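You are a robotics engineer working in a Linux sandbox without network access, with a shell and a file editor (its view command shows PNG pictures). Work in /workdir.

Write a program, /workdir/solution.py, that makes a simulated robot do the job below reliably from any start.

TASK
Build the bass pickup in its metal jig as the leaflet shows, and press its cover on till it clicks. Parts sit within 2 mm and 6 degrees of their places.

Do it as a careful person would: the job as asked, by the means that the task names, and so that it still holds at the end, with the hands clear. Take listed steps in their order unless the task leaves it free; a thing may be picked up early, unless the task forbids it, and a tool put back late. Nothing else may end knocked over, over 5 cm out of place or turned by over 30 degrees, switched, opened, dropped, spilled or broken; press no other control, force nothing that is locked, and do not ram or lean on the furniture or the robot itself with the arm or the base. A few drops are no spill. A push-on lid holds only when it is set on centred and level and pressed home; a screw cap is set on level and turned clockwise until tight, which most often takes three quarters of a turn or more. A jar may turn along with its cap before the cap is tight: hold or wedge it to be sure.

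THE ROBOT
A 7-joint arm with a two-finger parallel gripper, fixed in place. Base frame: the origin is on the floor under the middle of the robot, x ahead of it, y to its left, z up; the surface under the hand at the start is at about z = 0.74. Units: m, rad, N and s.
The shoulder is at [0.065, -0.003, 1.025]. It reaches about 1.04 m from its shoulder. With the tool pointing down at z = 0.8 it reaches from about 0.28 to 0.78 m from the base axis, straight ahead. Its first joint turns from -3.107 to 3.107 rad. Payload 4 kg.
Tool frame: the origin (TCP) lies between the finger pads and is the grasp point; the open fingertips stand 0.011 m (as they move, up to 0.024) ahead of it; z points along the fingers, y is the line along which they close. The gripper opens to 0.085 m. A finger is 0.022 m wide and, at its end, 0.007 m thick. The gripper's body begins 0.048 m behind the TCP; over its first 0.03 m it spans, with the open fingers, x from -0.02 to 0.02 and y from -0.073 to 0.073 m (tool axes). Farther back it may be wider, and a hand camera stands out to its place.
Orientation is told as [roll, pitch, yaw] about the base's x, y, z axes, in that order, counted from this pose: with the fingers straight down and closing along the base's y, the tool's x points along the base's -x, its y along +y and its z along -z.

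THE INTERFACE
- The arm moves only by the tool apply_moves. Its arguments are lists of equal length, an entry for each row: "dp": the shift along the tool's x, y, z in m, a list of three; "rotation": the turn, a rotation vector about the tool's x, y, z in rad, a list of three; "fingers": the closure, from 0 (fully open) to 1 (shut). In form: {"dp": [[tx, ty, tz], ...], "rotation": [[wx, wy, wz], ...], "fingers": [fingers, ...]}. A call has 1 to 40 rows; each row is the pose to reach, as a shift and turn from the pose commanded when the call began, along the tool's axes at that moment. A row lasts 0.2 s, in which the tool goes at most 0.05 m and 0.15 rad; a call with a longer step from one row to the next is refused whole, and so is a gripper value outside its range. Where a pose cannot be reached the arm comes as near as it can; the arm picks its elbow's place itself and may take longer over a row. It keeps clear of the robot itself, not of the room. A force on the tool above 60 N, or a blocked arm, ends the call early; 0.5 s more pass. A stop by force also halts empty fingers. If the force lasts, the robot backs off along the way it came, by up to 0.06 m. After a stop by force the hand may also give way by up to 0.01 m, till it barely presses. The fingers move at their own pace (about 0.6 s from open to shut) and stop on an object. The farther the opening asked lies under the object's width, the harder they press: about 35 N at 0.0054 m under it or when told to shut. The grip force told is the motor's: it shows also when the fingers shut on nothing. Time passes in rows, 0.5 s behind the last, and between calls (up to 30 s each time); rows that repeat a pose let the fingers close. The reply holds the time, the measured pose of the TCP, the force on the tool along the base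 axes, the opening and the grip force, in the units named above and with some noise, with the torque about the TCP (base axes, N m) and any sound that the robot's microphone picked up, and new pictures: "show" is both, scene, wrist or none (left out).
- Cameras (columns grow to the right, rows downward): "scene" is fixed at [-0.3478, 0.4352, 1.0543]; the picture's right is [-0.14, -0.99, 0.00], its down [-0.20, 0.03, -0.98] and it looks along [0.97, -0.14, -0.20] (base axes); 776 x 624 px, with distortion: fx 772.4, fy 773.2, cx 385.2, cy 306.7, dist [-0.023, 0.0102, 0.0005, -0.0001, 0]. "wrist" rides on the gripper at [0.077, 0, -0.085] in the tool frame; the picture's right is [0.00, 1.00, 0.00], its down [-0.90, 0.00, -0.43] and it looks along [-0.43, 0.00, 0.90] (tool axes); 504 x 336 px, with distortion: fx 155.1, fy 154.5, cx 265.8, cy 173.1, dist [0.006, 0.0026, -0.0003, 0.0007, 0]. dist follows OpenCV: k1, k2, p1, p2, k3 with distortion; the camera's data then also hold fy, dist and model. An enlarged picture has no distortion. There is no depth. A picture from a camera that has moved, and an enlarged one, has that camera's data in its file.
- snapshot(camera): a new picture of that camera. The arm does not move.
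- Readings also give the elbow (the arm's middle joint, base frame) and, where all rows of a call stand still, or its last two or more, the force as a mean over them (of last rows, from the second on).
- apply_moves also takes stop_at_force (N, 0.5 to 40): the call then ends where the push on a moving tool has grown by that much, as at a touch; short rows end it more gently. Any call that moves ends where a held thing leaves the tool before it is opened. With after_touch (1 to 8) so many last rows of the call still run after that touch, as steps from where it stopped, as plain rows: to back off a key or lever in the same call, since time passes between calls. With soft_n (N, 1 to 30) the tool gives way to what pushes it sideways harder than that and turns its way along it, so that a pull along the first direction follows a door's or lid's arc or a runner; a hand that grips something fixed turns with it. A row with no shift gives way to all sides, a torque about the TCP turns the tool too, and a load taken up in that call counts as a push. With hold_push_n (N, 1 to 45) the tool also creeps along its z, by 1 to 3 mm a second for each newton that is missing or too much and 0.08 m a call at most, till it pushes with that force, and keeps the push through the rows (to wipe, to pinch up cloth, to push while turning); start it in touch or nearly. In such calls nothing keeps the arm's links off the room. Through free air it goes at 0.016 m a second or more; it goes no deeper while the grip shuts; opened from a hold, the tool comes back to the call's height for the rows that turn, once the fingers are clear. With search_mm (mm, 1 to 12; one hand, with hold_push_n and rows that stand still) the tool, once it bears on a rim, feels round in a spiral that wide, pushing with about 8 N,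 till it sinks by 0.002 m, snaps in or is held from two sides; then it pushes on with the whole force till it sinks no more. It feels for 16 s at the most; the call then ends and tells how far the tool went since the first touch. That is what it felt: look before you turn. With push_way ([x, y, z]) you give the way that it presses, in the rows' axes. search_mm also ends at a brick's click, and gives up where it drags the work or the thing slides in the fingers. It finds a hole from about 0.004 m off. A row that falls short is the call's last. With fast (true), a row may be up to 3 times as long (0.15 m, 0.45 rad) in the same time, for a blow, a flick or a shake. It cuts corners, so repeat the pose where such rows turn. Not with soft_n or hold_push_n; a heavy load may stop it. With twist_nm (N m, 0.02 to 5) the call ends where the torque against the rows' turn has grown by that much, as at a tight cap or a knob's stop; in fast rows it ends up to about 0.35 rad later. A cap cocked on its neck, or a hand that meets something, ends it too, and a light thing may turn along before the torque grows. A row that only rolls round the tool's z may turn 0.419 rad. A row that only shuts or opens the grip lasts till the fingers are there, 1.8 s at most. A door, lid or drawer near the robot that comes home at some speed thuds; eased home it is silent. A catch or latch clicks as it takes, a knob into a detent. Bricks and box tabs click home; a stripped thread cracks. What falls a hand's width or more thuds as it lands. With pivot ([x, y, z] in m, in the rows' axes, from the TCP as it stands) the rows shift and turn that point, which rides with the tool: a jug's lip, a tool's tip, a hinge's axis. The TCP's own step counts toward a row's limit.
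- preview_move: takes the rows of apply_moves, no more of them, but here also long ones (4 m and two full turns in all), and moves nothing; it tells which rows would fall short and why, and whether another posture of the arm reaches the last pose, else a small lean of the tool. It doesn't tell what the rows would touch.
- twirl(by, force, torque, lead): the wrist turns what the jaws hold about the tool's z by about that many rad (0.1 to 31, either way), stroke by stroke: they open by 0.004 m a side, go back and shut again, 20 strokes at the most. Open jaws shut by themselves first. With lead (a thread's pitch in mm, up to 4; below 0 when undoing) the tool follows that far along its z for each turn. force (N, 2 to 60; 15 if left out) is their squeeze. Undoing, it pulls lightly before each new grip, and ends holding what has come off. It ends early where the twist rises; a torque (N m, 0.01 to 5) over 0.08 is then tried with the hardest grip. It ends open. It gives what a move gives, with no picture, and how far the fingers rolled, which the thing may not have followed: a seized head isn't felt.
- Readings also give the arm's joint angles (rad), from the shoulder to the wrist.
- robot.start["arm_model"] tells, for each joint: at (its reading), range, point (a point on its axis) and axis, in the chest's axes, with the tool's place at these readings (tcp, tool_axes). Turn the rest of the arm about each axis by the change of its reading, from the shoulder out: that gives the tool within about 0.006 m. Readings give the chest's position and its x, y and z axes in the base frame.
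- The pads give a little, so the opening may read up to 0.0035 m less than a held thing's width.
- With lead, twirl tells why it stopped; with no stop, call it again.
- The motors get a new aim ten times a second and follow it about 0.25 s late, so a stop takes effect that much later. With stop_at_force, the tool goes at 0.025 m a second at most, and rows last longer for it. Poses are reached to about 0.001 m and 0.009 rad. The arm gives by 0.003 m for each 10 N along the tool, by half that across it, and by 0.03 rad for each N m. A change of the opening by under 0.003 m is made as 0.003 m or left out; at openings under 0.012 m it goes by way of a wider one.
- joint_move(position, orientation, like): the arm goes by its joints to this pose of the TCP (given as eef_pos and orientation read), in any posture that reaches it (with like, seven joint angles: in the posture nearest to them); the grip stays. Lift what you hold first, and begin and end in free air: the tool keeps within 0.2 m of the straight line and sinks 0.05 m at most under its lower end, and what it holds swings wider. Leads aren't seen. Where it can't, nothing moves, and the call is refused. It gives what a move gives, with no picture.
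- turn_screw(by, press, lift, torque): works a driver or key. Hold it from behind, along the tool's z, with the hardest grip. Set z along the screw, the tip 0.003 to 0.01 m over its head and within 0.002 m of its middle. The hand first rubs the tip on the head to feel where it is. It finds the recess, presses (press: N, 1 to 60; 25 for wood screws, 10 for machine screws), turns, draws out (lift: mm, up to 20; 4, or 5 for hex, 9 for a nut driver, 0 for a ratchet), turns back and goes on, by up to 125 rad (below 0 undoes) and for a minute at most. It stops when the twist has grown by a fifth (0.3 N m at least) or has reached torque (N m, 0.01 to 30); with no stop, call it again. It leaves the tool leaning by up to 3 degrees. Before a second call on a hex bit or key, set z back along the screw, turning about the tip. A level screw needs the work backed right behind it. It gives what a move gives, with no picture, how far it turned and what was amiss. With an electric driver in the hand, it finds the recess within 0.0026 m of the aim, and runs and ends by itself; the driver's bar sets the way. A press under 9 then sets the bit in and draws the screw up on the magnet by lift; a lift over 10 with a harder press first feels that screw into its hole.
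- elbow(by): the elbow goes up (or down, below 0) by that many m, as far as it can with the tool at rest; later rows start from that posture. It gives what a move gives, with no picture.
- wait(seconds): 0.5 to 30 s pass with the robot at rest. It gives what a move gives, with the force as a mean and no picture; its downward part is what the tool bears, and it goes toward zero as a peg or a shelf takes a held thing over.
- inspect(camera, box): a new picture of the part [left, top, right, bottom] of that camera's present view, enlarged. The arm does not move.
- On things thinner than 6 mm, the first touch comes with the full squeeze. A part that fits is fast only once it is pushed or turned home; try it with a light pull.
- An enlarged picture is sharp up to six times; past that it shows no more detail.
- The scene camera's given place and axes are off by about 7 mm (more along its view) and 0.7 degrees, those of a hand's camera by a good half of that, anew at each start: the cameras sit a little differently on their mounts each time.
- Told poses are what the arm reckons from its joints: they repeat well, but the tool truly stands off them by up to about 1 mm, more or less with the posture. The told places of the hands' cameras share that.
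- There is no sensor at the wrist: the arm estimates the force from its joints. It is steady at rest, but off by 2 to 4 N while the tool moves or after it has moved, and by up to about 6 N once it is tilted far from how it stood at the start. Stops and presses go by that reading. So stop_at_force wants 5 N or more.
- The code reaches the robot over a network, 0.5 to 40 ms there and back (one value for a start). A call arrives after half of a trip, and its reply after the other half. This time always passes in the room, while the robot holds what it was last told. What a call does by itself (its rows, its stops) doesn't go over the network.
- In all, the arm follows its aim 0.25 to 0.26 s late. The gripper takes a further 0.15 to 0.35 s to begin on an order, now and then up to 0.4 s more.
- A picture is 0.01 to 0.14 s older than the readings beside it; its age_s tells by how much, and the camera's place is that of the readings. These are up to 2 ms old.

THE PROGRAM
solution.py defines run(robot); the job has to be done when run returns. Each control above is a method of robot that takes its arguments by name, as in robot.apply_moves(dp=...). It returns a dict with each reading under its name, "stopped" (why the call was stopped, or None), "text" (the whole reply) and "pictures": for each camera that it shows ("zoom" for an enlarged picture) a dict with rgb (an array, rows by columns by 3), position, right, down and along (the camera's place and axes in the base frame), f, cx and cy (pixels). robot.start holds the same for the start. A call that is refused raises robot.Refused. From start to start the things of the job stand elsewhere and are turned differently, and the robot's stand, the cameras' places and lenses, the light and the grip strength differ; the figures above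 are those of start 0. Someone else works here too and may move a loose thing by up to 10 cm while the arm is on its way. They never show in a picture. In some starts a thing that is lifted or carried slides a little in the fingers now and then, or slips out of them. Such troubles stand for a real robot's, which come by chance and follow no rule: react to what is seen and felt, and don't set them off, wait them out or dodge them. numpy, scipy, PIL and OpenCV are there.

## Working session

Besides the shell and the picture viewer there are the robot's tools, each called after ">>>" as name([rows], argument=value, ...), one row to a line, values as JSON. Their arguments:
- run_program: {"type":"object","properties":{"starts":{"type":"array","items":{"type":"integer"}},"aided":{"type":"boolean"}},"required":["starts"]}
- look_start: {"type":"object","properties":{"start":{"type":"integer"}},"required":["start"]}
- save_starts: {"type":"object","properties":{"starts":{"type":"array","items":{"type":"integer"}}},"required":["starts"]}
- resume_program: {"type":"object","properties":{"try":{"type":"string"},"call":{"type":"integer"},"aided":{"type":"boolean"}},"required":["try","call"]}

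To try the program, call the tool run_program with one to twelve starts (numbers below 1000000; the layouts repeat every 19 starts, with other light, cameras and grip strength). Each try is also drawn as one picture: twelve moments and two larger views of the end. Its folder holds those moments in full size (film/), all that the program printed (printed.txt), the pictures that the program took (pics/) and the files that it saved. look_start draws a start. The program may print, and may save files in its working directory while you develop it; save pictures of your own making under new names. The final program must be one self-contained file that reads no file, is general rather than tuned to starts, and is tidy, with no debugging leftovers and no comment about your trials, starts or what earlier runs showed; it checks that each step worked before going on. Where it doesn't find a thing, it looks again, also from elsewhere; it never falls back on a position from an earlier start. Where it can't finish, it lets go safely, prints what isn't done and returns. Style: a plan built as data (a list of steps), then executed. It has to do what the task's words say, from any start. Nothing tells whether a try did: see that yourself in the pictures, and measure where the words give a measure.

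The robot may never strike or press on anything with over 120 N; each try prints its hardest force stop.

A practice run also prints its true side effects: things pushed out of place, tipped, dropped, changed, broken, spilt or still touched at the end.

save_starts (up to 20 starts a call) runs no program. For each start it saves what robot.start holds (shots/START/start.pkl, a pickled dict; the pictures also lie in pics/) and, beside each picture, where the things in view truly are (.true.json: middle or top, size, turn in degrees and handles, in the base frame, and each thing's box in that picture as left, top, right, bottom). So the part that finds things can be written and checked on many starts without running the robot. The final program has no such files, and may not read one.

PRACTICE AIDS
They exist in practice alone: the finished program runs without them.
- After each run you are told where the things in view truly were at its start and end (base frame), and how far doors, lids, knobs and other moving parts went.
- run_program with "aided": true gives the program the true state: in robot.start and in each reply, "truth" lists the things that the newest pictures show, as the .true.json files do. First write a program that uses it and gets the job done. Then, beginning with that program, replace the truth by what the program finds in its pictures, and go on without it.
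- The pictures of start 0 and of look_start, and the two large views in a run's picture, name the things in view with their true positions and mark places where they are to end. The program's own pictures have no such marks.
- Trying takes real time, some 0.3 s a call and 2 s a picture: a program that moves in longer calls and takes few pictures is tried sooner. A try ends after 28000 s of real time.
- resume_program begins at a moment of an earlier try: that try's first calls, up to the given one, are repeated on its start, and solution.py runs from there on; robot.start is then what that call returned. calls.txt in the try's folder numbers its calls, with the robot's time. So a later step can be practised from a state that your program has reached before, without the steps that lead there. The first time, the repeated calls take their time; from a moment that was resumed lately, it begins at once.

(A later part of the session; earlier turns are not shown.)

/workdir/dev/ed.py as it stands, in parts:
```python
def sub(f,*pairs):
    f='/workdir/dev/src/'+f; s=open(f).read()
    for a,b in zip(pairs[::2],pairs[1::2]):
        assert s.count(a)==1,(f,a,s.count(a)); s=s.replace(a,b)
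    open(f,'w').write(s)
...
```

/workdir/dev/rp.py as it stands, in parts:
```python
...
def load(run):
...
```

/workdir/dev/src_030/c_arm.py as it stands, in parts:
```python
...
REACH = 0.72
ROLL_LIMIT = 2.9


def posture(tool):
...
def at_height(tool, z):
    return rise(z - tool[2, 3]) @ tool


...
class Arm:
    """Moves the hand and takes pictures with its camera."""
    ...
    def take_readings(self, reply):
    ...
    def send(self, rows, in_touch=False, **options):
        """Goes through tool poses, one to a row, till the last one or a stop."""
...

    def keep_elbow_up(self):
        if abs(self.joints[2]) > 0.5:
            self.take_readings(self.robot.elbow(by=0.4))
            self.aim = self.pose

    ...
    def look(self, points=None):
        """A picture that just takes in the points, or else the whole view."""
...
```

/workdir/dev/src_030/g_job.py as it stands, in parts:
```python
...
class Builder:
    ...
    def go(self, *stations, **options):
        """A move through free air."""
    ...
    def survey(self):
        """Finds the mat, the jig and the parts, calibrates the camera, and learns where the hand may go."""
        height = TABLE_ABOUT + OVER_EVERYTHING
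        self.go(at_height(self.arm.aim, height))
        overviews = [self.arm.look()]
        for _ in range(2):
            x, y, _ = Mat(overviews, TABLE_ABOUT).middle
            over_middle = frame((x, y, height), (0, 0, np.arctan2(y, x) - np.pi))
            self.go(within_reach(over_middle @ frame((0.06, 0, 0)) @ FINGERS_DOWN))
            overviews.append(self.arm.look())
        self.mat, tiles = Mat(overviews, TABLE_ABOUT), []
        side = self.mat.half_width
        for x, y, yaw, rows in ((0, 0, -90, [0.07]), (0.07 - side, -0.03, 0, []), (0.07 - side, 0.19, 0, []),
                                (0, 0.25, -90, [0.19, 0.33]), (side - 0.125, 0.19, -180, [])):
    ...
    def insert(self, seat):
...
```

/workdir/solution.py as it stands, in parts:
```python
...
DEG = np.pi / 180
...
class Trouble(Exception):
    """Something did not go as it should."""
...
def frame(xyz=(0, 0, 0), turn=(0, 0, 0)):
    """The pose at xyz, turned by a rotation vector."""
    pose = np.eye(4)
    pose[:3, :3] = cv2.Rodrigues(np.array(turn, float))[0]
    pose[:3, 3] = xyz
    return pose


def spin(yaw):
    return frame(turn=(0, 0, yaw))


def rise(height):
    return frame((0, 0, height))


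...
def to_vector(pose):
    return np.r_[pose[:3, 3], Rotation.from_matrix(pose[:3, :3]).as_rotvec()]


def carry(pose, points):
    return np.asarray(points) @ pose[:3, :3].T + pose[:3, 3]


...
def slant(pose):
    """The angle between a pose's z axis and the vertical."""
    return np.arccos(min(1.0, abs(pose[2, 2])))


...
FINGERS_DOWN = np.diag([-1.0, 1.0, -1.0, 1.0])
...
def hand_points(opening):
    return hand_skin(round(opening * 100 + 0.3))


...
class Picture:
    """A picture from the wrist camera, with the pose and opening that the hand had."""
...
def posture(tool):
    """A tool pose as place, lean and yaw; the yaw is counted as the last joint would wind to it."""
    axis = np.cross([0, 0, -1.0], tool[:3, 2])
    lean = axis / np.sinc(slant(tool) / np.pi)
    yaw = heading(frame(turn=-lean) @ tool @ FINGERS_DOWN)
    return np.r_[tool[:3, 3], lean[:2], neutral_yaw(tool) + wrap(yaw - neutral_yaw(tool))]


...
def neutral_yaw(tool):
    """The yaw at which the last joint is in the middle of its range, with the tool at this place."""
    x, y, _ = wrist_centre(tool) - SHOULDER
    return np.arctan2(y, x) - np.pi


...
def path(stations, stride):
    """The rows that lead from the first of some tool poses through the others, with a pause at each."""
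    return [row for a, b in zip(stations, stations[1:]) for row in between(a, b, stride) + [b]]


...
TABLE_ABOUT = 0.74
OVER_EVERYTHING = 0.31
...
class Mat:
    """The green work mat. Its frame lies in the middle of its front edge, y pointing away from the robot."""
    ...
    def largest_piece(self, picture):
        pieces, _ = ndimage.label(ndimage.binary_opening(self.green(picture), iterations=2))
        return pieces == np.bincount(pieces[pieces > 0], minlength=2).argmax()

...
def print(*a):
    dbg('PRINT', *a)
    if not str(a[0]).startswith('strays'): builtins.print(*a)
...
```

```bash
cd /workdir && for s in 71 1092 1076 1064; do echo == $s; cat runs/039_start$s/dbg.txt; done
```

```text
== 71
u tcp 0.268 elbow 0.255 z 1.38 [ 1.91 -0.6   1.21  1.74  0.56  1.63  2.42]  t 0.0
u tcp 0.268 elbow 0.255 z 1.38 [ 1.91 -0.6   1.21  1.74  0.56  1.63  2.42]  t 0.9
u tcp 0.240 elbow 0.221 z 1.40 [ 1.96 -0.48  1.3   1.74  0.46  1.54  2.19]  t 2.1
u tcp 0.213 elbow 0.185 z 1.42 [ 2.06 -0.37  1.43  1.73  0.37  1.48  1.98]  t 3.2
u tcp 0.185 elbow 0.153 z 1.43 [ 2.22 -0.28  1.59  1.72  0.28  1.42  1.75]  t 4.3
u tcp 0.158 elbow 0.142 z 1.43 [ 2.46 -0.26  1.78  1.69  0.25  1.4   1.46]  t 5.4
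u tcp 0.129 elbow 0.147 z 1.43 [ 2.7  -0.3   1.91  1.64  0.29  1.4   1.11]  t 6.5
u tcp 0.047 elbow 0.163 z 1.41 [ 3.07 -0.43  1.95  1.56  0.4   1.43  0.1 ]  t 8.2
u tcp 0.032 elbow 0.228 z 1.36 [ 3.06 -0.66  1.6   1.54  0.67  1.57 -0.32]  t 9.4
look
u tcp 0.032 elbow 0.230 z 1.36 [ 3.06 -0.67  1.6   1.53  0.68  1.58 -0.34]  t 10.1
look
u tcp 0.032 elbow 0.222 z 1.37 [ 3.06 -0.64  1.64  1.54  0.64  1.55 -0.3 ]  t 11.0
elbow
== 1092
u tcp 0.286 elbow -0.019 z 1.33 [-2.18 -0.74 -1.25  1.9  -0.69  1.53 -2.09]  t 0.0
u tcp 0.286 elbow -0.022 z 1.34 [-2.15 -0.7  -1.2   1.79 -0.64  1.63 -2.13]  t 1.2
u tcp 0.262 elbow -0.051 z 1.34 [-2.04 -0.7  -1.23  1.77 -0.65  1.63 -2.06]  t 2.4
u tcp 0.240 elbow -0.073 z 1.34 [-1.96 -0.7  -1.27  1.74 -0.66  1.63 -1.99]  t 3.5
u tcp 0.218 elbow -0.090 z 1.34 [-1.89 -0.69 -1.33  1.69 -0.66  1.63 -1.92]  t 4.7
u tcp 0.195 elbow -0.101 z 1.35 [-1.84 -0.69 -1.39  1.64 -0.68  1.62 -1.84]  t 5.8
u tcp 0.171 elbow -0.106 z 1.34 [-1.83 -0.7  -1.48  1.56 -0.69  1.64 -1.75]  t 6.9
u tcp 0.142 elbow -0.098 z 1.37 [-1.8  -0.61 -1.68  1.51 -0.61  1.56 -1.27]  t 8.7
u tcp 0.112 elbow -0.086 z 1.38 [-1.82 -0.56 -1.88  1.44 -0.53  1.52 -0.78]  t 10.4
u tcp 0.082 elbow -0.073 z 1.38 [-1.87 -0.54 -2.08  1.36 -0.47  1.51 -0.24]  t 12.2
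u tcp 0.053 elbow -0.064 z 1.38 [-1.93 -0.55 -2.26  1.27 -0.42  1.5   0.3 ]  t 13.9
u tcp 0.053 elbow -0.063 z 1.38 [-1.93 -0.55 -2.26  1.27 -0.42  1.51  0.3 ]  t 14.6
look
u tcp -0.003 elbow -0.080 z 1.36 [-1.91 -0.62 -2.32  1.12 -0.44  1.57  0.27]  t 16.0
look
u tcp -0.002 elbow -0.039 z 1.38 [-2.06 -0.56 -2.66  1.13 -0.25  1.51  0.14]  t 17.5
elbow
== 1076
u tcp 0.387 elbow 0.131 z 1.39 [ 0.36  0.5   0.59  1.48 -0.28  1.25 -2.88]  t 0.0
u tcp 0.387 elbow 0.124 z 1.40 [ 0.36  0.45  0.61  1.32 -0.26  1.44 -2.91]  t 1.3
u tcp 0.363 elbow 0.119 z 1.40 [ 0.39  0.44  0.54  1.33 -0.22  1.43 -2.72]  t 2.5
u tcp 0.341 elbow 0.115 z 1.40 [ 0.41  0.44  0.47  1.32 -0.19  1.43 -2.51]  t 3.6
u tcp 0.317 elbow 0.111 z 1.41 [ 0.43  0.44  0.39  1.3  -0.16  1.43 -2.31]  t 4.7
u tcp 0.294 elbow 0.108 z 1.40 [ 0.45  0.44  0.32  1.29 -0.13  1.43 -2.11]  t 5.8
u tcp 0.270 elbow 0.107 z 1.40 [ 0.46  0.46  0.26  1.26 -0.11  1.44 -1.91]  t 6.9
u tcp 0.228 elbow 0.106 z 1.41 [ 0.46  0.44  0.09  1.27 -0.04  1.43 -1.35]  t 8.6
u tcp 0.187 elbow 0.107 z 1.40 [ 0.45  0.45 -0.06  1.27  0.03  1.43 -0.8 ]  t 10.3
u tcp 0.145 elbow 0.112 z 1.40 [ 0.44  0.47 -0.22  1.25  0.1   1.43 -0.24]  t 12.0
u tcp 0.138 elbow 0.113 z 1.40 [ 0.44  0.47 -0.25  1.24  0.11  1.44 -0.14]  t 12.9
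look
u tcp 0.099 elbow 0.102 z 1.39 [ 0.53  0.55 -0.27  1.12  0.14  1.49 -0.16]  t 14.3
look
u tcp 0.099 elbow 0.103 z 1.38 [ 0.53  0.55 -0.27  1.12  0.14  1.49 -0.16]  t 15.2
elbow
== 1064
u tcp 0.332 elbow 0.308 z 1.35 [ 2.16 -0.71  1.52  1.66  0.71  1.54  2.45]  t 0.0
u tcp 0.332 elbow 0.303 z 1.35 [ 2.16 -0.69  1.5   1.62  0.69  1.58  2.46]  t 0.9
u tcp 0.308 elbow 0.285 z 1.37 [ 2.27 -0.63  1.6   1.6   0.63  1.53  2.2 ]  t 2.1
u tcp 0.283 elbow 0.264 z 1.38 [ 2.39 -0.57  1.71  1.58  0.57  1.49  1.94]  t 3.3
u tcp 0.259 elbow 0.250 z 1.39 [ 2.53 -0.55  1.82  1.54  0.53  1.47  1.66]  t 4.4
u tcp 0.235 elbow 0.235 z 1.39 [ 2.69 -0.53  1.94  1.49  0.5   1.46  1.4 ]  t 5.5
u tcp 0.210 elbow 0.223 z 1.39 [ 2.84 -0.54  2.02  1.43  0.48  1.46  1.1 ]  t 6.6
u tcp 0.138 elbow 0.223 z 1.36 [ 3.06 -0.65  1.96  1.32  0.59  1.55  0.18]  t 8.4
u tcp 0.125 elbow 0.277 z 1.30 [ 3.06 -0.87  1.57  1.31  0.89  1.74 -0.21]  t 9.5
look
u tcp 0.125 elbow 0.274 z 1.31 [ 3.06 -0.86  1.59  1.3   0.88  1.73 -0.2 ]  t 10.3
look
u tcp 0.125 elbow 0.267 z 1.31 [ 3.06 -0.83  1.64  1.3   0.84  1.7  -0.17]  t 11.2
elbow
```

```bash
cd /workdir && cat > dev/s2.py <<'E'
import sys,pickle; sys.path[:0]=['/workdir','/workdir/dev']
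from solution import *
from scipy.optimize import least_squares as ls
np.set_printoptions(precision=2,suppress=True,linewidth=200)
d=pickle.load(open('shots/74/start.pkl','rb')); M=d['arm_model']
def fk(q):
    T=np.eye(4); el=None
    for i in range(7):
        p=np.array(M['point'][i]); a=np.array(M['axis'][i])
        if i==3: el=carry(T,p)
        T=T@frame(p,a/norm(a)*(q[i]-M['at'][i]))@frame(-p)
    t=np.eye(4); t[:3,:3]=np.array(M['tool_axes']).T; t[:3,3]=M['tcp']
    return rise(1.0248)@T@t, el+[0,0,1.0248]
u=lambda q:(q[...,0]-q[...,1])/2**.5
for name,q,edge in (('71',[2.7,-0.3,1.91,1.64,0.29,1.4,1.11],.326),('1092',[-1.83,-0.7,-1.48,1.56,-0.69,1.64,-1.75],.332),('1064',[2.84,-0.54,2.02,1.43,0.48,1.46,1.1],.426)):
    q=np.array(q); T,_=fk(q)
    like=np.array([neutral_yaw(T)+np.pi,0.3,0,1.6,0,1.25,posture(T)[5]-neutral_yaw(T)])
    r=ls(lambda x:np.r_[100*to_vector(inv(T)@fk(x)[0]),x-like],like).x
    print(name,'like',like,'->',r)
    for s in np.linspace(0,1,7):
        t,e=fk(q+s*(r-q)); pts=carry(t,hand_points(0.085))
        print('  ',t[:3,3],'slant %.0f'%(slant(t)/DEG),'hand to edge %.3f lowest %.3f elbow to edge %.3f'%(edge-u(pts).max(),pts[:,2].min(),edge-u(e)))
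E
python3 dev/s2.py
```

```text
71 like [0.55 0.3  0.   1.6  0.   1.25 1.39] -> [ 0.54  0.16 -0.    1.61  0.    1.37  1.39]
   [0.38 0.19 1.07] slant 0 hand to edge 0.134 lowest 1.060 elbow to edge 0.177
   [0.38 0.19 1.11] slant 6 hand to edge 0.131 lowest 1.094 elbow to edge 0.196
   [0.37 0.18 1.13] slant 10 hand to edge 0.137 lowest 1.115 elbow to edge 0.228
   [0.37 0.19 1.14] slant 11 hand to edge 0.145 lowest 1.118 elbow to edge 0.260
   [0.37 0.19 1.12] slant 10 hand to edge 0.149 lowest 1.106 elbow to edge 0.280
   [0.38 0.2  1.1 ] slant 6 hand to edge 0.145 lowest 1.084 elbow to edge 0.282
   [0.38 0.19 1.07] slant 0 hand to edge 0.134 lowest 1.060 elbow to edge 0.262
1092 like [ 0.45  0.3   0.    1.6   0.    1.25 -2.53] -> [ 0.45  0.23  0.    1.59  0.    1.34 -2.52]
   [0.42 0.17 1.05] slant 1 hand to edge 0.080 lowest 1.041 elbow to edge 0.438
   [0.38 0.18 1.13] slant 10 hand to edge 0.117 lowest 1.112 elbow to edge 0.471
   [0.36 0.17 1.18] slant 16 hand to edge 0.123 lowest 1.159 elbow to edge 0.450
   [0.36 0.15 1.19] slant 18 hand to edge 0.105 lowest 1.174 elbow to edge 0.391
   [0.38 0.14 1.17] slant 16 hand to edge 0.080 lowest 1.153 elbow to edge 0.320
   [0.4  0.15 1.11] slant 9 hand to edge 0.068 lowest 1.102 elbow to edge 0.266
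   [0.42 0.17 1.05] slant 1 hand to edge 0.080 lowest 1.041 elbow to edge 0.253
1064 like [0.41 0.3  0.   1.6  0.   1.25 1.5 ] -> [ 0.41  0.36  0.    1.4  -0.01  1.37  1.5 ]
   [0.48 0.19 1.05] slant 1 hand to edge 0.156 lowest 1.041 elbow to edge 0.203
   [0.47 0.16 1.14] slant 12 hand to edge 0.144 lowest 1.125 elbow to edge 0.231
   [0.45 0.15 1.21] slant 20 hand to edge 0.165 lowest 1.181 elbow to edge 0.291
   [0.44 0.17 1.22] slant 22 hand to edge 0.193 lowest 1.193 elbow to edge 0.353
   [0.44 0.19 1.19] slant 19 hand to edge 0.206 lowest 1.162 elbow to edge 0.389
   [0.46 0.2  1.12] slant 12 hand to edge 0.192 lowest 1.104 elbow to edge 0.380
   [0.48 0.19 1.05] slant 1 hand to edge 0.156 lowest 1.041 elbow to edge 0.325
```

```bash
cd /workdir && python3 - <<'E'
import sys; sys.path.insert(0,'dev')
from ed import *
sub('c_arm.py','''    def keep_elbow_up(self):
''','''    def unwind(self, toward):
        """Takes up the working posture, half way to a place that has room for it.

        First the hand turns so that the last joint leaves the end of its range, whichever end that is."""
        shift, roll = toward - self.aim[:3, 3], self.joints[6]
        self.send([frame(share * shift) @ self.aim @ spin(share * roll) for share in np.linspace(0, 0.5, 16)])
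        if self.stopped:
            raise Trouble(f"the arm does not get away from where it stands ({self.stopped})")
        neutral, turn = neutral_yaw(self.aim), Rotation.from_matrix((self.aim @ FINGERS_DOWN)[:3, :3])
        like = np.array([neutral + np.pi, *ELBOW_UP, posture(self.aim)[5] - neutral])
        self.take_readings(self.robot.joint_move(position=self.aim[:3, 3].tolist(),
                                                 orientation=turn.as_euler("xyz").tolist(), like=like.tolist()))
        self.aim = self.pose

    def keep_elbow_up(self):
''','''ROLL_LIMIT = 2.9
''','''ROLL_LIMIT = 2.9
ELBOW_UP = (0.3, 0.0, 1.6, 0.0, 1.25)       # the second to sixth joints in the working posture
''')
sub('g_job.py','''        self.go(at_height(self.arm.aim, height))
        overviews = [self.arm.look()]
''','''        self.go(at_height(self.arm.aim, max(height, self.arm.aim[2, 3])))
        overviews = [self.arm.look()]
        self.arm.unwind(Mat(overviews, TABLE_ABOUT).middle + [0, 0, OVER_EVERYTHING])
''')
E
dev/build.sh && cat > dev/s3.py <<'E'
import sys,pickle,json,types; sys.path[:0]=['/workdir','/workdir/dev']
from solution import *
import builtins
rows=[]
for s in range(1000,1100):
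    d=pickle.load(open(f'shots/{s}/start.pkl','rb'))
    arm=Arm(types.SimpleNamespace(start=d)); p=Picture(d['pictures']['wrist'],arm)
    try: m=Mat([p],0.74)
    except Trouble as t: builtins.print(s,t); continue
    T=json.load(open(f'shots/{s}/pics/000_scene.true.json'))
    T=T if isinstance(T,list) else T.get('things',T)
    blk=[t for t in T if 'pole block' in str(t.get('name'))]
    b=np.array(blk[0]['middle']) if blk else np.full(3,np.nan)
    dv=m.middle-b
    rows.append((s,(dv[0]-dv[1])/2**.5,(dv[0]+dv[1])/2**.5,m.least_tint+.15,int(m.largest_piece(p).sum()),p.rgb.mean()))
R=np.array(rows); np.set_printoptions(precision=3,suppress=True)
builtins.print(np.nanpercentile(R[:,1:],[0,5,50,95,100],axis=0))
builtins.print(R[np.argsort(R[:,3])[:4]]); builtins.print(R[np.argsort(R[:,5])[[0,1,2,-2,-1]]])
E
python3 dev/s3.py
```

```text
Traceback (most recent call last):
  File "/workdir/dev/s3.py", line 13, in <module>
    b=np.array(blk[0]['middle']) if blk else np.full(3,np.nan)
               ~~~~~~^^^^^^^^^^
KeyError: 'middle'
```

```bash
cd /workdir && python3 -c "
import json; T=json.load(open('shots/1000/pics/000_scene.true.json')); print(type(T)); print([t for t in (T if isinstance(T,list) else T['things']) if 'block' in str(t)][:2])"
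```

```text
<class 'dict'>
[{'name': 'pole block', 'centre': [0.536, 0.289, 0.748], 'size': [0.072, 0.15, 0.016], 'yaw': -45.0, 'tilt': 0, 'foot_top_z': [0.74, 0.756], 'box': [359, 339, 486, 400]}]
```

```bash
cd /workdir && sed -i "s/blk\[0\]\['middle'\]/blk[0]['centre']/" dev/s3.py && python3 dev/s3.py
```

```text
[[   -0.262    -0.032     0.188  5813.       60.926]
 [   -0.229    -0.018     0.226 10122.8      72.958]
 [   -0.168     0.025     0.282 26347.5      90.305]
 [   -0.015     0.05      0.328 43653.2     117.376]
 [    0.021     0.063     0.36  48265.      126.096]]
[[ 1045.       -0.111     0.009     0.188 35348.      117.255]
 [ 1046.       -0.217     0.009     0.209 20852.       85.618]
 [ 1004.          nan       nan     0.213 16884.       82.05 ]
 [ 1047.       -0.055    -0.032     0.22  21043.      112.519]]
[[ 1031.          nan       nan     0.317 10140.       60.926]
 [ 1043.          nan       nan     0.312 15742.       67.943]
 [ 1082.          nan       nan     0.275 10964.       69.264]
 [ 1008.       -0.204     0.025     0.252 21274.      123.342]
 [ 1064.          nan       nan     0.243 18719.      126.096]]
```

>>> run_program(starts=[71,74,1092,1076,1064,1033,1052,1085,1045,1031])

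```text
start 71: the program ran to its end; ended at 581 s after 367 calls; force stops 0; side effects: none; picture: runs/040_start71/film.png
truly, at the start (base frame, m): brass baseplate middle [0.266, 0.312, 0.751], turned 73.0 degrees; grey ferrite bar middle [0.456, 0.53, 0.744], turned -142.0 degrees; wound bobbin middle [0.202, 0.558, 0.746], turned 92.0 degrees; steel pole piece middle [0.342, 0.202, 0.751], turned -80.0 degrees; steel pole piece middle [0.225, 0.383, 0.751], turned -113.0 degrees; steel pole piece middle [0.616, 0.28, 0.751], turned 173.0 degrees; steel pole piece middle [0.626, 0.326, 0.751], turned -64.0 degrees; steel pole piece middle [0.202, 0.477, 0.751], turned -53.0 degrees; steel pole piece middle [0.357, 0.349, 0.751], turned 83.0 degrees; steel pole piece middle [0.529, 0.455, 0.751], turned 123.0 degrees; steel pole piece middle [0.324, 0.413, 0.751], turned 26.0 degrees; cream bass pickup cover middle [0.522, 0.213, 0.751], turned 145.0 degrees
truly, at the end (base frame, m): brass baseplate middle [0.363, 0.476, 0.769], turned 135.0 degrees; wound bobbin middle [0.37, 0.484, 0.775], turned 136.0 degrees; wound bobbin middle [0.355, 0.469, 0.775], turned -45.0 degrees; steel pole piece middle [0.362, 0.462, 0.772], turned -74.0 degrees; steel pole piece middle [0.375, 0.449, 0.772], turned -117.0 degrees; steel pole piece middle [0.335, 0.488, 0.772], turned 173.0 degrees; steel pole piece middle [0.377, 0.478, 0.772], turned -57.0 degrees; steel pole piece middle [0.391, 0.464, 0.772], turned -63.0 degrees; steel pole piece middle [0.35, 0.504, 0.772], turned 81.0 degrees; steel pole piece middle [0.364, 0.491, 0.772], turned 120.0 degrees; steel pole piece middle [0.349, 0.475, 0.772], turned 92.0 degrees; cream bass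 pickup cover middle [0.363, 0.476, 0.772], turned 135.0 degrees; pole block middle [0.43, 0.324, 0.748], turned -45.0 degrees
Trying to set in the rear bobbin: the fingers did not close on the bobbin.
The pickup is built and its cover has clicked.

start 74: the program ran to its end; ended at 649 s after 376 calls; force stops 0; side effects: none; picture: runs/040_start74/film.png
truly, at the start (base frame, m): brass baseplate middle [0.375, 0.309, 0.751], turned -148.0 degrees; grey ferrite bar middle [0.266, 0.391, 0.744], turned -38.0 degrees; wound bobbin middle [0.456, 0.223, 0.746], turned 48.0 degrees; steel pole piece middle [0.49, 0.308, 0.751], turned 144.0 degrees; steel pole piece middle [0.3, 0.413, 0.751], turned 58.0 degrees; steel pole piece middle [0.61, 0.312, 0.751], turned 92.0 degrees; steel pole piece middle [0.654, 0.373, 0.751], turned 23.0 degrees; steel pole piece middle [0.669, 0.181, 0.751], turned 48.0 degrees; steel pole piece middle [0.617, 0.375, 0.751], turned -175.0 degrees; steel pole piece middle [0.5, 0.14, 0.751], turned 60.0 degrees; steel pole piece middle [0.747, 0.2, 0.751], turned -68.0 degrees; cream bass pickup cover middle [0.7, 0.101, 0.751], turned -124.0 degrees; pole block middle [0.607, 0.218, 0.748], turned -45.0 degrees
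truly, at the end (base frame, m): brass baseplate middle [0.54, 0.37, 0.769], turned -45.0 degrees; wound bobbin middle [0.547, 0.378, 0.775], turned 135.0 degrees; wound bobbin middle [0.532, 0.363, 0.775], turned -45.0 degrees; steel pole piece middle [0.527, 0.398, 0.772], turned 152.0 degrees; steel pole piece middle [0.525, 0.369, 0.772], turned -155.0 degrees; steel pole piece middle [0.554, 0.371, 0.772], turned 94.0 degrees; steel pole piece middle [0.541, 0.385, 0.772], turned 37.0 degrees; steel pole piece middle [0.552, 0.342, 0.772], turned 48.0 degrees; steel pole piece middle [0.512, 0.383, 0.772], turned -118.0 degrees; steel pole piece middle [0.568, 0.358, 0.772], turned 60.0 degrees; steel pole piece middle [0.538, 0.356, 0.772], turned -55.0 degrees; cream bass pickup cover middle [0.54, 0.37, 0.772], turned -45.0 degrees; pole block middle [0.607, 0.218, 0.748], turned -45.0 degrees
The pickup is built and its cover has clicked.

start 1092: the program ran to its end; ended at 577 s after 369 calls; force stops 0; side effects: none; picture: runs/040_start1092/film.png
truly, at the start (base frame, m): brass baseplate middle [0.269, 0.448, 0.751], turned -62.0 degrees; grey ferrite bar middle [0.155, 0.467, 0.744], turned -78.0 degrees; wound bobbin middle [0.467, 0.567, 0.746], turned 23.0 degrees; wound bobbin middle [0.349, 0.292, 0.746], turned 144.0 degrees; steel pole piece middle [0.397, 0.417, 0.751], turned 146.0 degrees; steel pole piece middle [0.313, 0.62, 0.751], turned -28.0 degrees; steel pole piece middle [0.527, 0.259, 0.751], turned -73.0 degrees; steel pole piece middle [0.503, 0.519, 0.751], turned -34.0 degrees; steel pole piece middle [0.613, 0.451, 0.751], turned 86.0 degrees; steel pole piece middle [0.48, 0.46, 0.751], turned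 96.0 degrees; steel pole piece middle [0.42, 0.605, 0.751], turned -84.0 degrees; steel pole piece middle [0.441, 0.557, 0.751], turned -53.0 degrees; cream bass pickup cover middle [0.623, 0.32, 0.751], turned -23.0 degrees
truly, at the end (base frame, m): brass baseplate middle [0.398, 0.512, 0.769], turned -45.0 degrees; wound bobbin middle [0.39, 0.504, 0.775], turned 135.0 degrees; wound bobbin middle [0.406, 0.52, 0.775], turned 135.0 degrees; steel pole piece middle [0.383, 0.511, 0.772], turned -149.0 degrees; steel pole piece middle [0.41, 0.484, 0.772], turned -32.0 degrees; steel pole piece middle [0.386, 0.54, 0.772], turned -74.0 degrees; steel pole piece middle [0.413, 0.513, 0.772], turned -36.0 degrees; steel pole piece middle [0.37, 0.524, 0.772], turned 90.0 degrees; steel pole piece middle [0.399, 0.526, 0.772], turned 88.0 degrees; steel pole piece middle [0.397, 0.497, 0.772], turned -88.0 degrees; steel pole piece middle [0.426, 0.5, 0.772], turned 2.0 degrees; cream bass pickup cover middle [0.398, 0.512, 0.772], turned -45.0 degrees; pole block middle [0.465, 0.359, 0.748], turned -45.0 degrees
The pickup is built and its cover has clicked.

start 1076: the program ran to its end; ended at 479 s after 337 calls; force stops 0; side effects: none; picture: runs/040_start1076/film.png
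truly, at the start (base frame, m): brass baseplate middle [0.367, 0.631, 0.751], turned 22.0 degrees; grey ferrite bar middle [0.365, 0.332, 0.744], turned 121.0 degrees; wound bobbin middle [0.333, 0.457, 0.746], turned 150.0 degrees; wound bobbin middle [0.261, 0.389, 0.746], turned -67.0 degrees; steel pole piece middle [0.425, 0.546, 0.751], turned 135.0 degrees; steel pole piece middle [0.689, 0.371, 0.751], turned 77.0 degrees; steel pole piece middle [0.589, 0.386, 0.751], turned 34.0 degrees; steel pole piece middle [0.515, 0.523, 0.751], turned -2.0 degrees; steel pole piece middle [0.413, 0.355, 0.751], turned 59.0 degrees; steel pole piece middle [0.439, 0.301, 0.751], turned 65.0 degrees; steel pole piece middle [0.611, 0.487, 0.751], turned -43.0 degrees; steel pole piece middle [0.445, 0.181, 0.751], turned 123.0 degrees; cream bass pickup cover middle [0.604, 0.199, 0.751], turned 87.0 degrees; pole block middle [0.536, 0.289, 0.748], turned -45.0 degrees
truly, at the end (base frame, m): brass baseplate middle [0.469, 0.441, 0.769], turned 135.0 degrees; wound bobbin middle [0.476, 0.449, 0.775], turned 135.0 degrees; wound bobbin middle [0.461, 0.433, 0.775], turned -45.0 degrees; steel pole piece middle [0.47, 0.456, 0.772], turned 121.0 degrees; steel pole piece middle [0.454, 0.44, 0.772], turned 55.0 degrees; steel pole piece middle [0.481, 0.413, 0.772], turned 33.0 degrees; steel pole piece middle [0.497, 0.429, 0.772], turned 0.0 degrees; steel pole piece middle [0.456, 0.47, 0.772], turned 61.0 degrees; steel pole piece middle [0.483, 0.443, 0.772], turned 62.0 degrees; steel pole piece middle [0.441, 0.453, 0.772], turned -88.0 degrees; steel pole piece middle [0.468, 0.427, 0.772], turned 125.0 degrees; cream bass pickup cover middle [0.469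, 0.441, 0.772], turned 135.0 degrees; pole block middle [0.536, 0.289, 0.748], turned -45.0 degrees; bass pickup leaflet middle [0.694, 0.587, 0.873], turned -43.0 degrees
The pickup is built and its cover has clicked.

start 1064: the program ran to its end; ended at 504 s after 330 calls; force stops 0; side effects: none; picture: runs/040_start1064/film.png
truly, at the start (base frame, m): brass baseplate middle [0.451, 0.611, 0.751], turned -157.0 degrees; grey ferrite bar middle [0.387, 0.45, 0.744], turned 131.0 degrees; wound bobbin middle [0.365, 0.357, 0.746], turned 36.0 degrees; wound bobbin middle [0.341, 0.56, 0.746], turned -169.0 degrees; steel pole piece middle [0.32, 0.38, 0.751], turned -56.0 degrees; steel pole piece middle [0.674, 0.423, 0.751], turned 147.0 degrees; steel pole piece middle [0.566, 0.557, 0.751], turned -130.0 degrees; steel pole piece middle [0.543, 0.524, 0.751], turned 120.0 degrees; steel pole piece middle [0.457, 0.404, 0.751], turned 81.0 degrees; steel pole piece middle [0.593, 0.197, 0.751], turned 175.0 degrees; steel pole piece middle [0.681, 0.25, 0.751], turned -70.0 degrees; steel pole piece middle [0.389, 0.526, 0.751], turned -66.0 degrees; cream bass pickup cover middle [0.442, 0.305, 0.751], turned -134.0 degrees
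truly, at the end (base frame, m): brass baseplate middle [0.504, 0.476, 0.769], turned -45.0 degrees; wound bobbin middle [0.512, 0.484, 0.775], turned 135.0 degrees; wound bobbin middle [0.497, 0.468, 0.775], turned -45.0 degrees; steel pole piece middle [0.519, 0.478, 0.772], turned -60.0 degrees; steel pole piece middle [0.49, 0.475, 0.772], turned -149.0 degrees; steel pole piece middle [0.503, 0.462, 0.772], turned -59.0 degrees; steel pole piece middle [0.476, 0.489, 0.772], turned -151.0 degrees; steel pole piece middle [0.532, 0.464, 0.772], turned 84.0 degrees; steel pole piece middle [0.517, 0.448, 0.772], turned -177.0 degrees; steel pole piece middle [0.505, 0.491, 0.772], turned -78.0 degrees; steel pole piece middle [0.492, 0.505, 0.772], turned -61.0 degrees; cream bass pickup cover middle [0.504, 0.476, 0.772], turned -45.0 degrees; pole block middle [0.571, 0.324, 0.748], turned -45.0 degrees
The pickup is built and its cover has clicked.

start 1033: the program ran to its end; ended at 566 s after 349 calls; force stops 0; side effects: none; picture: runs/040_start1033/film.png
truly, at the start (base frame, m): brass baseplate middle [0.539, 0.363, 0.751], turned -49.0 degrees; wound bobbin middle [0.346, 0.258, 0.746], turned 115.0 degrees; wound bobbin middle [0.256, 0.315, 0.746], turned 118.0 degrees; steel pole piece middle [0.343, 0.133, 0.751], turned -167.0 degrees; steel pole piece middle [0.595, 0.232, 0.751], turned -9.0 degrees; steel pole piece middle [0.408, 0.415, 0.751], turned 3.0 degrees; steel pole piece middle [0.474, 0.408, 0.751], turned 144.0 degrees; steel pole piece middle [0.434, 0.033, 0.751], turned 176.0 degrees; steel pole piece middle [0.558, 0.269, 0.751], turned 99.0 degrees; steel pole piece middle [0.609, 0.103,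 0.751], turned 35.0 degrees; steel pole piece middle [0.396, 0.061, 0.751], turned -101.0 degrees; cream bass pickup cover middle [0.639, 0.28, 0.751], turned -40.0 degrees; pole block middle [0.536, 0.147, 0.748], turned -45.0 degrees
truly, at the end (base frame, m): brass baseplate middle [0.469, 0.299, 0.769], turned -45.0 degrees; wound bobbin middle [0.477, 0.307, 0.775], turned 135.0 degrees; wound bobbin middle [0.462, 0.292, 0.775], turned -45.0 degrees; steel pole piece middle [0.484, 0.301, 0.772], turned -172.0 degrees; steel pole piece middle [0.455, 0.298, 0.772], turned 63.0 degrees; steel pole piece middle [0.47, 0.314, 0.772], turned 2.0 degrees; steel pole piece middle [0.482, 0.271, 0.772], turned 149.0 degrees; steel pole piece middle [0.497, 0.287, 0.772], turned -178.0 degrees; steel pole piece middle [0.441, 0.311, 0.772], turned 89.0 degrees; steel pole piece middle [0.468, 0.285, 0.772], turned 24.0 degrees; steel pole piece middle [0.457, 0.327, 0.772], turned -89.0 degrees; cream bass pickup cover middle [0.469, 0.299, 0.772], turned -45.0 degrees; pole block middle [0.536, 0.147, 0.748], turned -45.0 degrees
The pickup is built and its cover has clicked.

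start 1052: the program ran to its end; ended at 622 s after 361 calls; force stops 0; side effects: none; picture: runs/040_start1052/film.png
truly, at the start (base frame, m): brass baseplate middle [0.539, 0.363, 0.751], turned -49.0 degrees; grey ferrite bar middle [0.215, 0.4, 0.744], turned -106.0 degrees; wound bobbin middle [0.346, 0.257, 0.746], turned 115.0 degrees; wound bobbin middle [0.256, 0.315, 0.746], turned 118.0 degrees; steel pole piece middle [0.343, 0.133, 0.751], turned -167.0 degrees; steel pole piece middle [0.595, 0.232, 0.751], turned -9.0 degrees; steel pole piece middle [0.409, 0.415, 0.751], turned 3.0 degrees; steel pole piece middle [0.474, 0.408, 0.751], turned 144.0 degrees; steel pole piece middle [0.434, 0.033, 0.751], turned 176.0 degrees; steel pole piece middle [0.558, 0.269, 0.751], turned 99.0 degrees; steel pole piece middle [0.609, 0.103, 0.751], turned 35.0 degrees; steel pole piece middle [0.396, 0.061, 0.751], turned -101.0 degrees; cream bass pickup cover middle [0.639, 0.28, 0.751], turned -40.0 degrees; pole block middle [0.536, 0.147, 0.748], turned -45.0 degrees
truly, at the end (base frame, m): brass baseplate middle [0.469, 0.299, 0.769], turned -45.0 degrees; wound bobbin middle [0.477, 0.307, 0.775], turned 135.0 degrees; wound bobbin middle [0.461, 0.291, 0.775], turned -45.0 degrees; steel pole piece middle [0.481, 0.271, 0.772], turned -178.0 degrees; steel pole piece middle [0.454, 0.298, 0.772], turned 95.0 degrees; steel pole piece middle [0.468, 0.285, 0.772], turned 20.0 degrees; steel pole piece middle [0.47, 0.314, 0.772], turned 147.0 degrees; steel pole piece middle [0.497, 0.287, 0.772], turned 179.0 degrees; steel pole piece middle [0.441, 0.312, 0.772], turned 88.0 degrees; steel pole piece middle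 [0.457, 0.327, 0.772], turned 30.0 degrees; steel pole piece middle [0.484, 0.3, 0.772], turned -91.0 degrees; cream bass pickup cover middle [0.469, 0.299, 0.772], turned -45.0 degrees; pole block middle [0.536, 0.147, 0.748], turned -45.0 degrees
The pickup is built and its cover has clicked.

start 1085: the program ran to its end; ended at 697 s after 424 calls; force stops 0; side effects: none; picture: runs/040_start1085/film.png
truly, at the start (base frame, m): brass baseplate middle [0.546, 0.573, 0.751], turned -41.0 degrees; grey ferrite bar middle [0.268, 0.653, 0.744], turned -88.0 degrees; wound bobbin middle [0.387, 0.327, 0.746], turned -46.0 degrees; wound bobbin middle [0.301, 0.59, 0.746], turned 45.0 degrees; steel pole piece middle [0.346, 0.549, 0.751], turned -53.0 degrees; steel pole piece middle [0.342, 0.498, 0.751], turned 88.0 degrees; steel pole piece middle [0.671, 0.458, 0.751], turned 25.0 degrees; steel pole piece middle [0.57, 0.477, 0.751], turned 146.0 degrees; steel pole piece middle [0.226, 0.431, 0.751], turned -82.0 degrees; steel pole piece middle [0.356, 0.41, 0.751], turned -85.0 degrees; steel pole piece middle [0.365, 0.579, 0.751], turned 143.0 degrees; steel pole piece middle [0.379, 0.619, 0.751], turned -28.0 degrees; cream bass pickup cover middle [0.633, 0.262, 0.751], turned -143.0 degrees
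truly, at the end (base frame, m): brass baseplate middle [0.469, 0.512, 0.769], turned -45.0 degrees; wound bobbin middle [0.477, 0.52, 0.775], turned -45.0 degrees; wound bobbin middle [0.461, 0.504, 0.775], turned 135.0 degrees; steel pole piece middle [0.467, 0.498, 0.772], turned -61.0 degrees; steel pole piece middle [0.483, 0.513, 0.772], turned 93.0 degrees; steel pole piece middle [0.441, 0.525, 0.772], turned 35.0 degrees; steel pole piece middle [0.457, 0.54, 0.772], turned 151.0 degrees; steel pole piece middle [0.454, 0.511, 0.772], turned -59.0 degrees; steel pole piece middle [0.497, 0.5, 0.772], turned -95.0 degrees; steel pole piece middle [0.481, 0.484, 0.772], turned 153.0 degrees; steel pole piece middle [0.47, 0.526, 0.772], turned -27.0 degrees; cream bass pickup cover middle [0.469, 0.512, 0.772], turned -45.0 degrees; pole block middle [0.536, 0.359, 0.748], turned -45.0 degrees; bass pickup leaflet middle [0.7, 0.643, 0.873], turned -40.0 degrees
Trying to set in the front bobbin: the bobbin left the fingers.
The pickup is built and its cover has clicked.

start 1045: the program ran to its end; ended at 574 s after 360 calls; force stops 0; side effects: none; picture: runs/040_start1045/film.png
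truly, at the start (base frame, m): brass baseplate middle [0.451, 0.611, 0.751], turned -157.0 degrees; grey ferrite bar middle [0.387, 0.45, 0.744], turned 131.0 degrees; wound bobbin middle [0.365, 0.357, 0.746], turned 36.0 degrees; wound bobbin middle [0.341, 0.56, 0.746], turned -169.0 degrees; steel pole piece middle [0.32, 0.38, 0.751], turned -56.0 degrees; steel pole piece middle [0.674, 0.423, 0.751], turned 147.0 degrees; steel pole piece middle [0.566, 0.557, 0.751], turned -130.0 degrees; steel pole piece middle [0.543, 0.524, 0.751], turned 120.0 degrees; steel pole piece middle [0.457, 0.404, 0.751], turned 81.0 degrees; steel pole piece middle [0.593, 0.197, 0.751], turned 175.0 degrees; steel pole piece middle [0.681, 0.25, 0.751], turned -70.0 degrees; steel pole piece middle [0.389, 0.526, 0.751], turned -66.0 degrees; cream bass pickup cover middle [0.442, 0.305, 0.751], turned -134.0 degrees; pole block middle [0.571, 0.324, 0.748], turned -45.0 degrees
truly, at the end (base frame, m): brass baseplate middle [0.504, 0.476, 0.769], turned -45.0 degrees; wound bobbin middle [0.512, 0.484, 0.775], turned 135.0 degrees; wound bobbin middle [0.496, 0.469, 0.775], turned -45.0 degrees; steel pole piece middle [0.492, 0.505, 0.772], turned -52.0 degrees; steel pole piece middle [0.489, 0.476, 0.772], turned 114.0 degrees; steel pole piece middle [0.503, 0.462, 0.772], turned -61.0 degrees; steel pole piece middle [0.476, 0.489, 0.772], turned -147.0 degrees; steel pole piece middle [0.519, 0.477, 0.772], turned 77.0 degrees; steel pole piece middle [0.516, 0.449, 0.772], turned -178.0 degrees; steel pole piece middle [0.505, 0.491, 0.772], turned -60.0 degrees; steel pole piece middle [0.532, 0.464, 0.772], turned -59.0 degrees; cream bass pickup cover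 middle [0.504, 0.476, 0.772], turned -45.0 degrees; pole block middle [0.571, 0.324, 0.748], turned -45.0 degrees
Trying to set in the ferrite bar: the fingers did not close on the ferrite bar.
The pickup is built and its cover has clicked.

start 1031: the program ran to its end; ended at 534 s after 351 calls; force stops 0; side effects: none; picture: runs/040_start1031/film.png
truly, at the start (base frame, m): brass baseplate middle [0.382, 0.423, 0.751], turned -62.0 degrees; grey ferrite bar middle [0.25, 0.643, 0.744], turned -110.0 degrees; wound bobbin middle [0.517, 0.649, 0.746], turned -54.0 degrees; wound bobbin middle [0.243, 0.492, 0.746], turned 39.0 degrees; steel pole piece middle [0.528, 0.266, 0.751], turned -177.0 degrees; steel pole piece middle [0.324, 0.486, 0.751], turned 11.0 degrees; steel pole piece middle [0.22, 0.541, 0.751], turned 0.0 degrees; steel pole piece middle [0.452, 0.219, 0.751], turned -150.0 degrees; steel pole piece middle [0.641, 0.367, 0.751], turned -88.0 degrees; steel pole piece middle [0.647, 0.412, 0.751], turned -147.0 degrees; steel pole piece middle [0.413, 0.651, 0.751], turned 65.0 degrees; steel pole piece middle [0.325, 0.367, 0.751], turned 127.0 degrees; cream bass pickup cover middle [0.591, 0.506, 0.751], turned 76.0 degrees; hand brush middle [0.049, 0.735, 0.889], turned -43.0 degrees
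truly, at the end (base frame, m): brass baseplate middle [0.433, 0.547, 0.769], turned -45.0 degrees; wound bobbin middle [0.425, 0.539, 0.775], turned -45.0 degrees; wound bobbin middle [0.441, 0.554, 0.775], turned 135.0 degrees; steel pole piece middle [0.445, 0.519, 0.772], turned 174.0 degrees; steel pole piece middle [0.434, 0.561, 0.772], turned -1.0 degrees; steel pole piece middle [0.432, 0.532, 0.772], turned 34.0 degrees; steel pole piece middle [0.448, 0.548, 0.772], turned -151.0 degrees; steel pole piece middle [0.461, 0.535, 0.772], turned -91.0 degrees; steel pole piece middle [0.418, 0.545, 0.772], turned -154.0 degrees; steel pole piece middle [0.405, 0.559, 0.772], turned 85.0 degrees; steel pole piece middle [0.421, 0.575, 0.772], turned 119.0 degrees; cream bass pickup cover middle [0.433, 0.547, 0.772], turned 135.0 degrees; pole block middle [0.5, 0.395, 0.748], turned -45.0 degrees
The pickup is built and its cover has clicked.
```

```bash
cd /workdir && cp -r dev/src dev/src_040 && for s in 71 1045; do echo == $s; grep -n -B6 -A6 "did not close" runs/040_start$s/dbg.txt | cut -c1-260; done; cat dev/lg2.sh
```

```text
== 71
52-[85/p34] ===== set in the rear bobbin
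53-[85/p34] travel [0.02 0.02 0.02 0.02 0.02]
54-[88/p35] look bobbin [84. 21. 12.] True [201.28 558.88 739.97   0.     0.    92.65] [-1.05 -0.47]
55-[88/p35] pick [ -0.84   0.    30.21  -0.   172.     0.  ] cost 1.9 open 33 slant 8
56-[88/p35] travel [0.02 0.02 0.02 0.02 0.02]
57-[92/p35] shut 0.0 [-1.6 -0.4  1.9] [-0.27 -0.26  0.04 -0.14 -0.21  0.19]
58:[93/p35] PRINT Trying to set in the rear bobbin: the fingers did not close on the bobbin.
59-[94/p35] travel [0.01 0.01 0.01 0.01 0.01]
60-[96/p36] look bobbin [84. 21. 12.] True [257.62 638.89 740.08   0.     0.    36.28] [-0.52 -0.62]
61-[96/p36] pick [  0.    -0.    30.26   0.   180.     0.  ] cost 1.8 open 33 slant 0
62-[96/p36] travel [0.01 0.01 0.01 0.01 0.01]
63-[100/p36] shut 21.2 [-1.9  0.5  2. ] [ 0.16  0.34  0.26 -0.11 -0.11  0.12]
64-[101/p36] travel [0.01 0.01 0.01 0.01 0.01]
== 1045
39-[72/p31] ===== set in the ferrite bar
40-[72/p31] travel [0.02 0.02 0.02 0.02 0.02]
41-[74/p32] look ferrite bar [59. 11.  8.] True [386.98 450.2  739.88   0.     0.   130.95] [-0.23  0.22]
42-[74/p32] pick [  0.    0.   27.5   0.  180.    0. ] cost 0.0 open 23 slant 0
43-[74/p32] travel [0.02 0.02 0.02 0.02 0.02]
44-[78/p32] shut 0.0 [ 0.2  0.2 -1.7] [ 0.51  0.35  0.09  0.23 -0.17  0.25]
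45:[79/p32] PRINT Trying to set in the ferrite bar: the fingers did not close on the ferrite bar.
46-[80/p32] travel [0.02 0.02 0.02 0.02 0.02]
47-[83/p33] look ferrite bar [59. 11.  8.] True [386.97 449.88 740.09  -0.     0.   130.74] None
48-[83/p33] travel [0.02 0.02 0.02 0.02 0.02]
49-[88/p36] travel [0.02 0.02 0.02 0.02 0.02]
50-[95/p42] travel [0.02 0.02 0.02 0.02 0.02]
51-[97/p43] look ferrite bar [59. 11.  8.] True [304.42 435.95 739.94   0.    -0.    98.89] [-0.42 -0.43]
#!/bin/bash
grep "CHAOS\|retrieve\|PRINT T\|PRINT N\|aside\|Error\|look.*False\|look.*None\|pick.*cost [1-9][0-9]\|push\|   ! ${2:+\\|$2}" /workdir/runs/$1/dbg.txt | sed -E 's/Trying to set in//; s/([0-9])\.[0-9]*/\1/g; s/  +/ /g; s/\[ /[/g; s/-0/0/g' | cut -c1-${W:-110}
```

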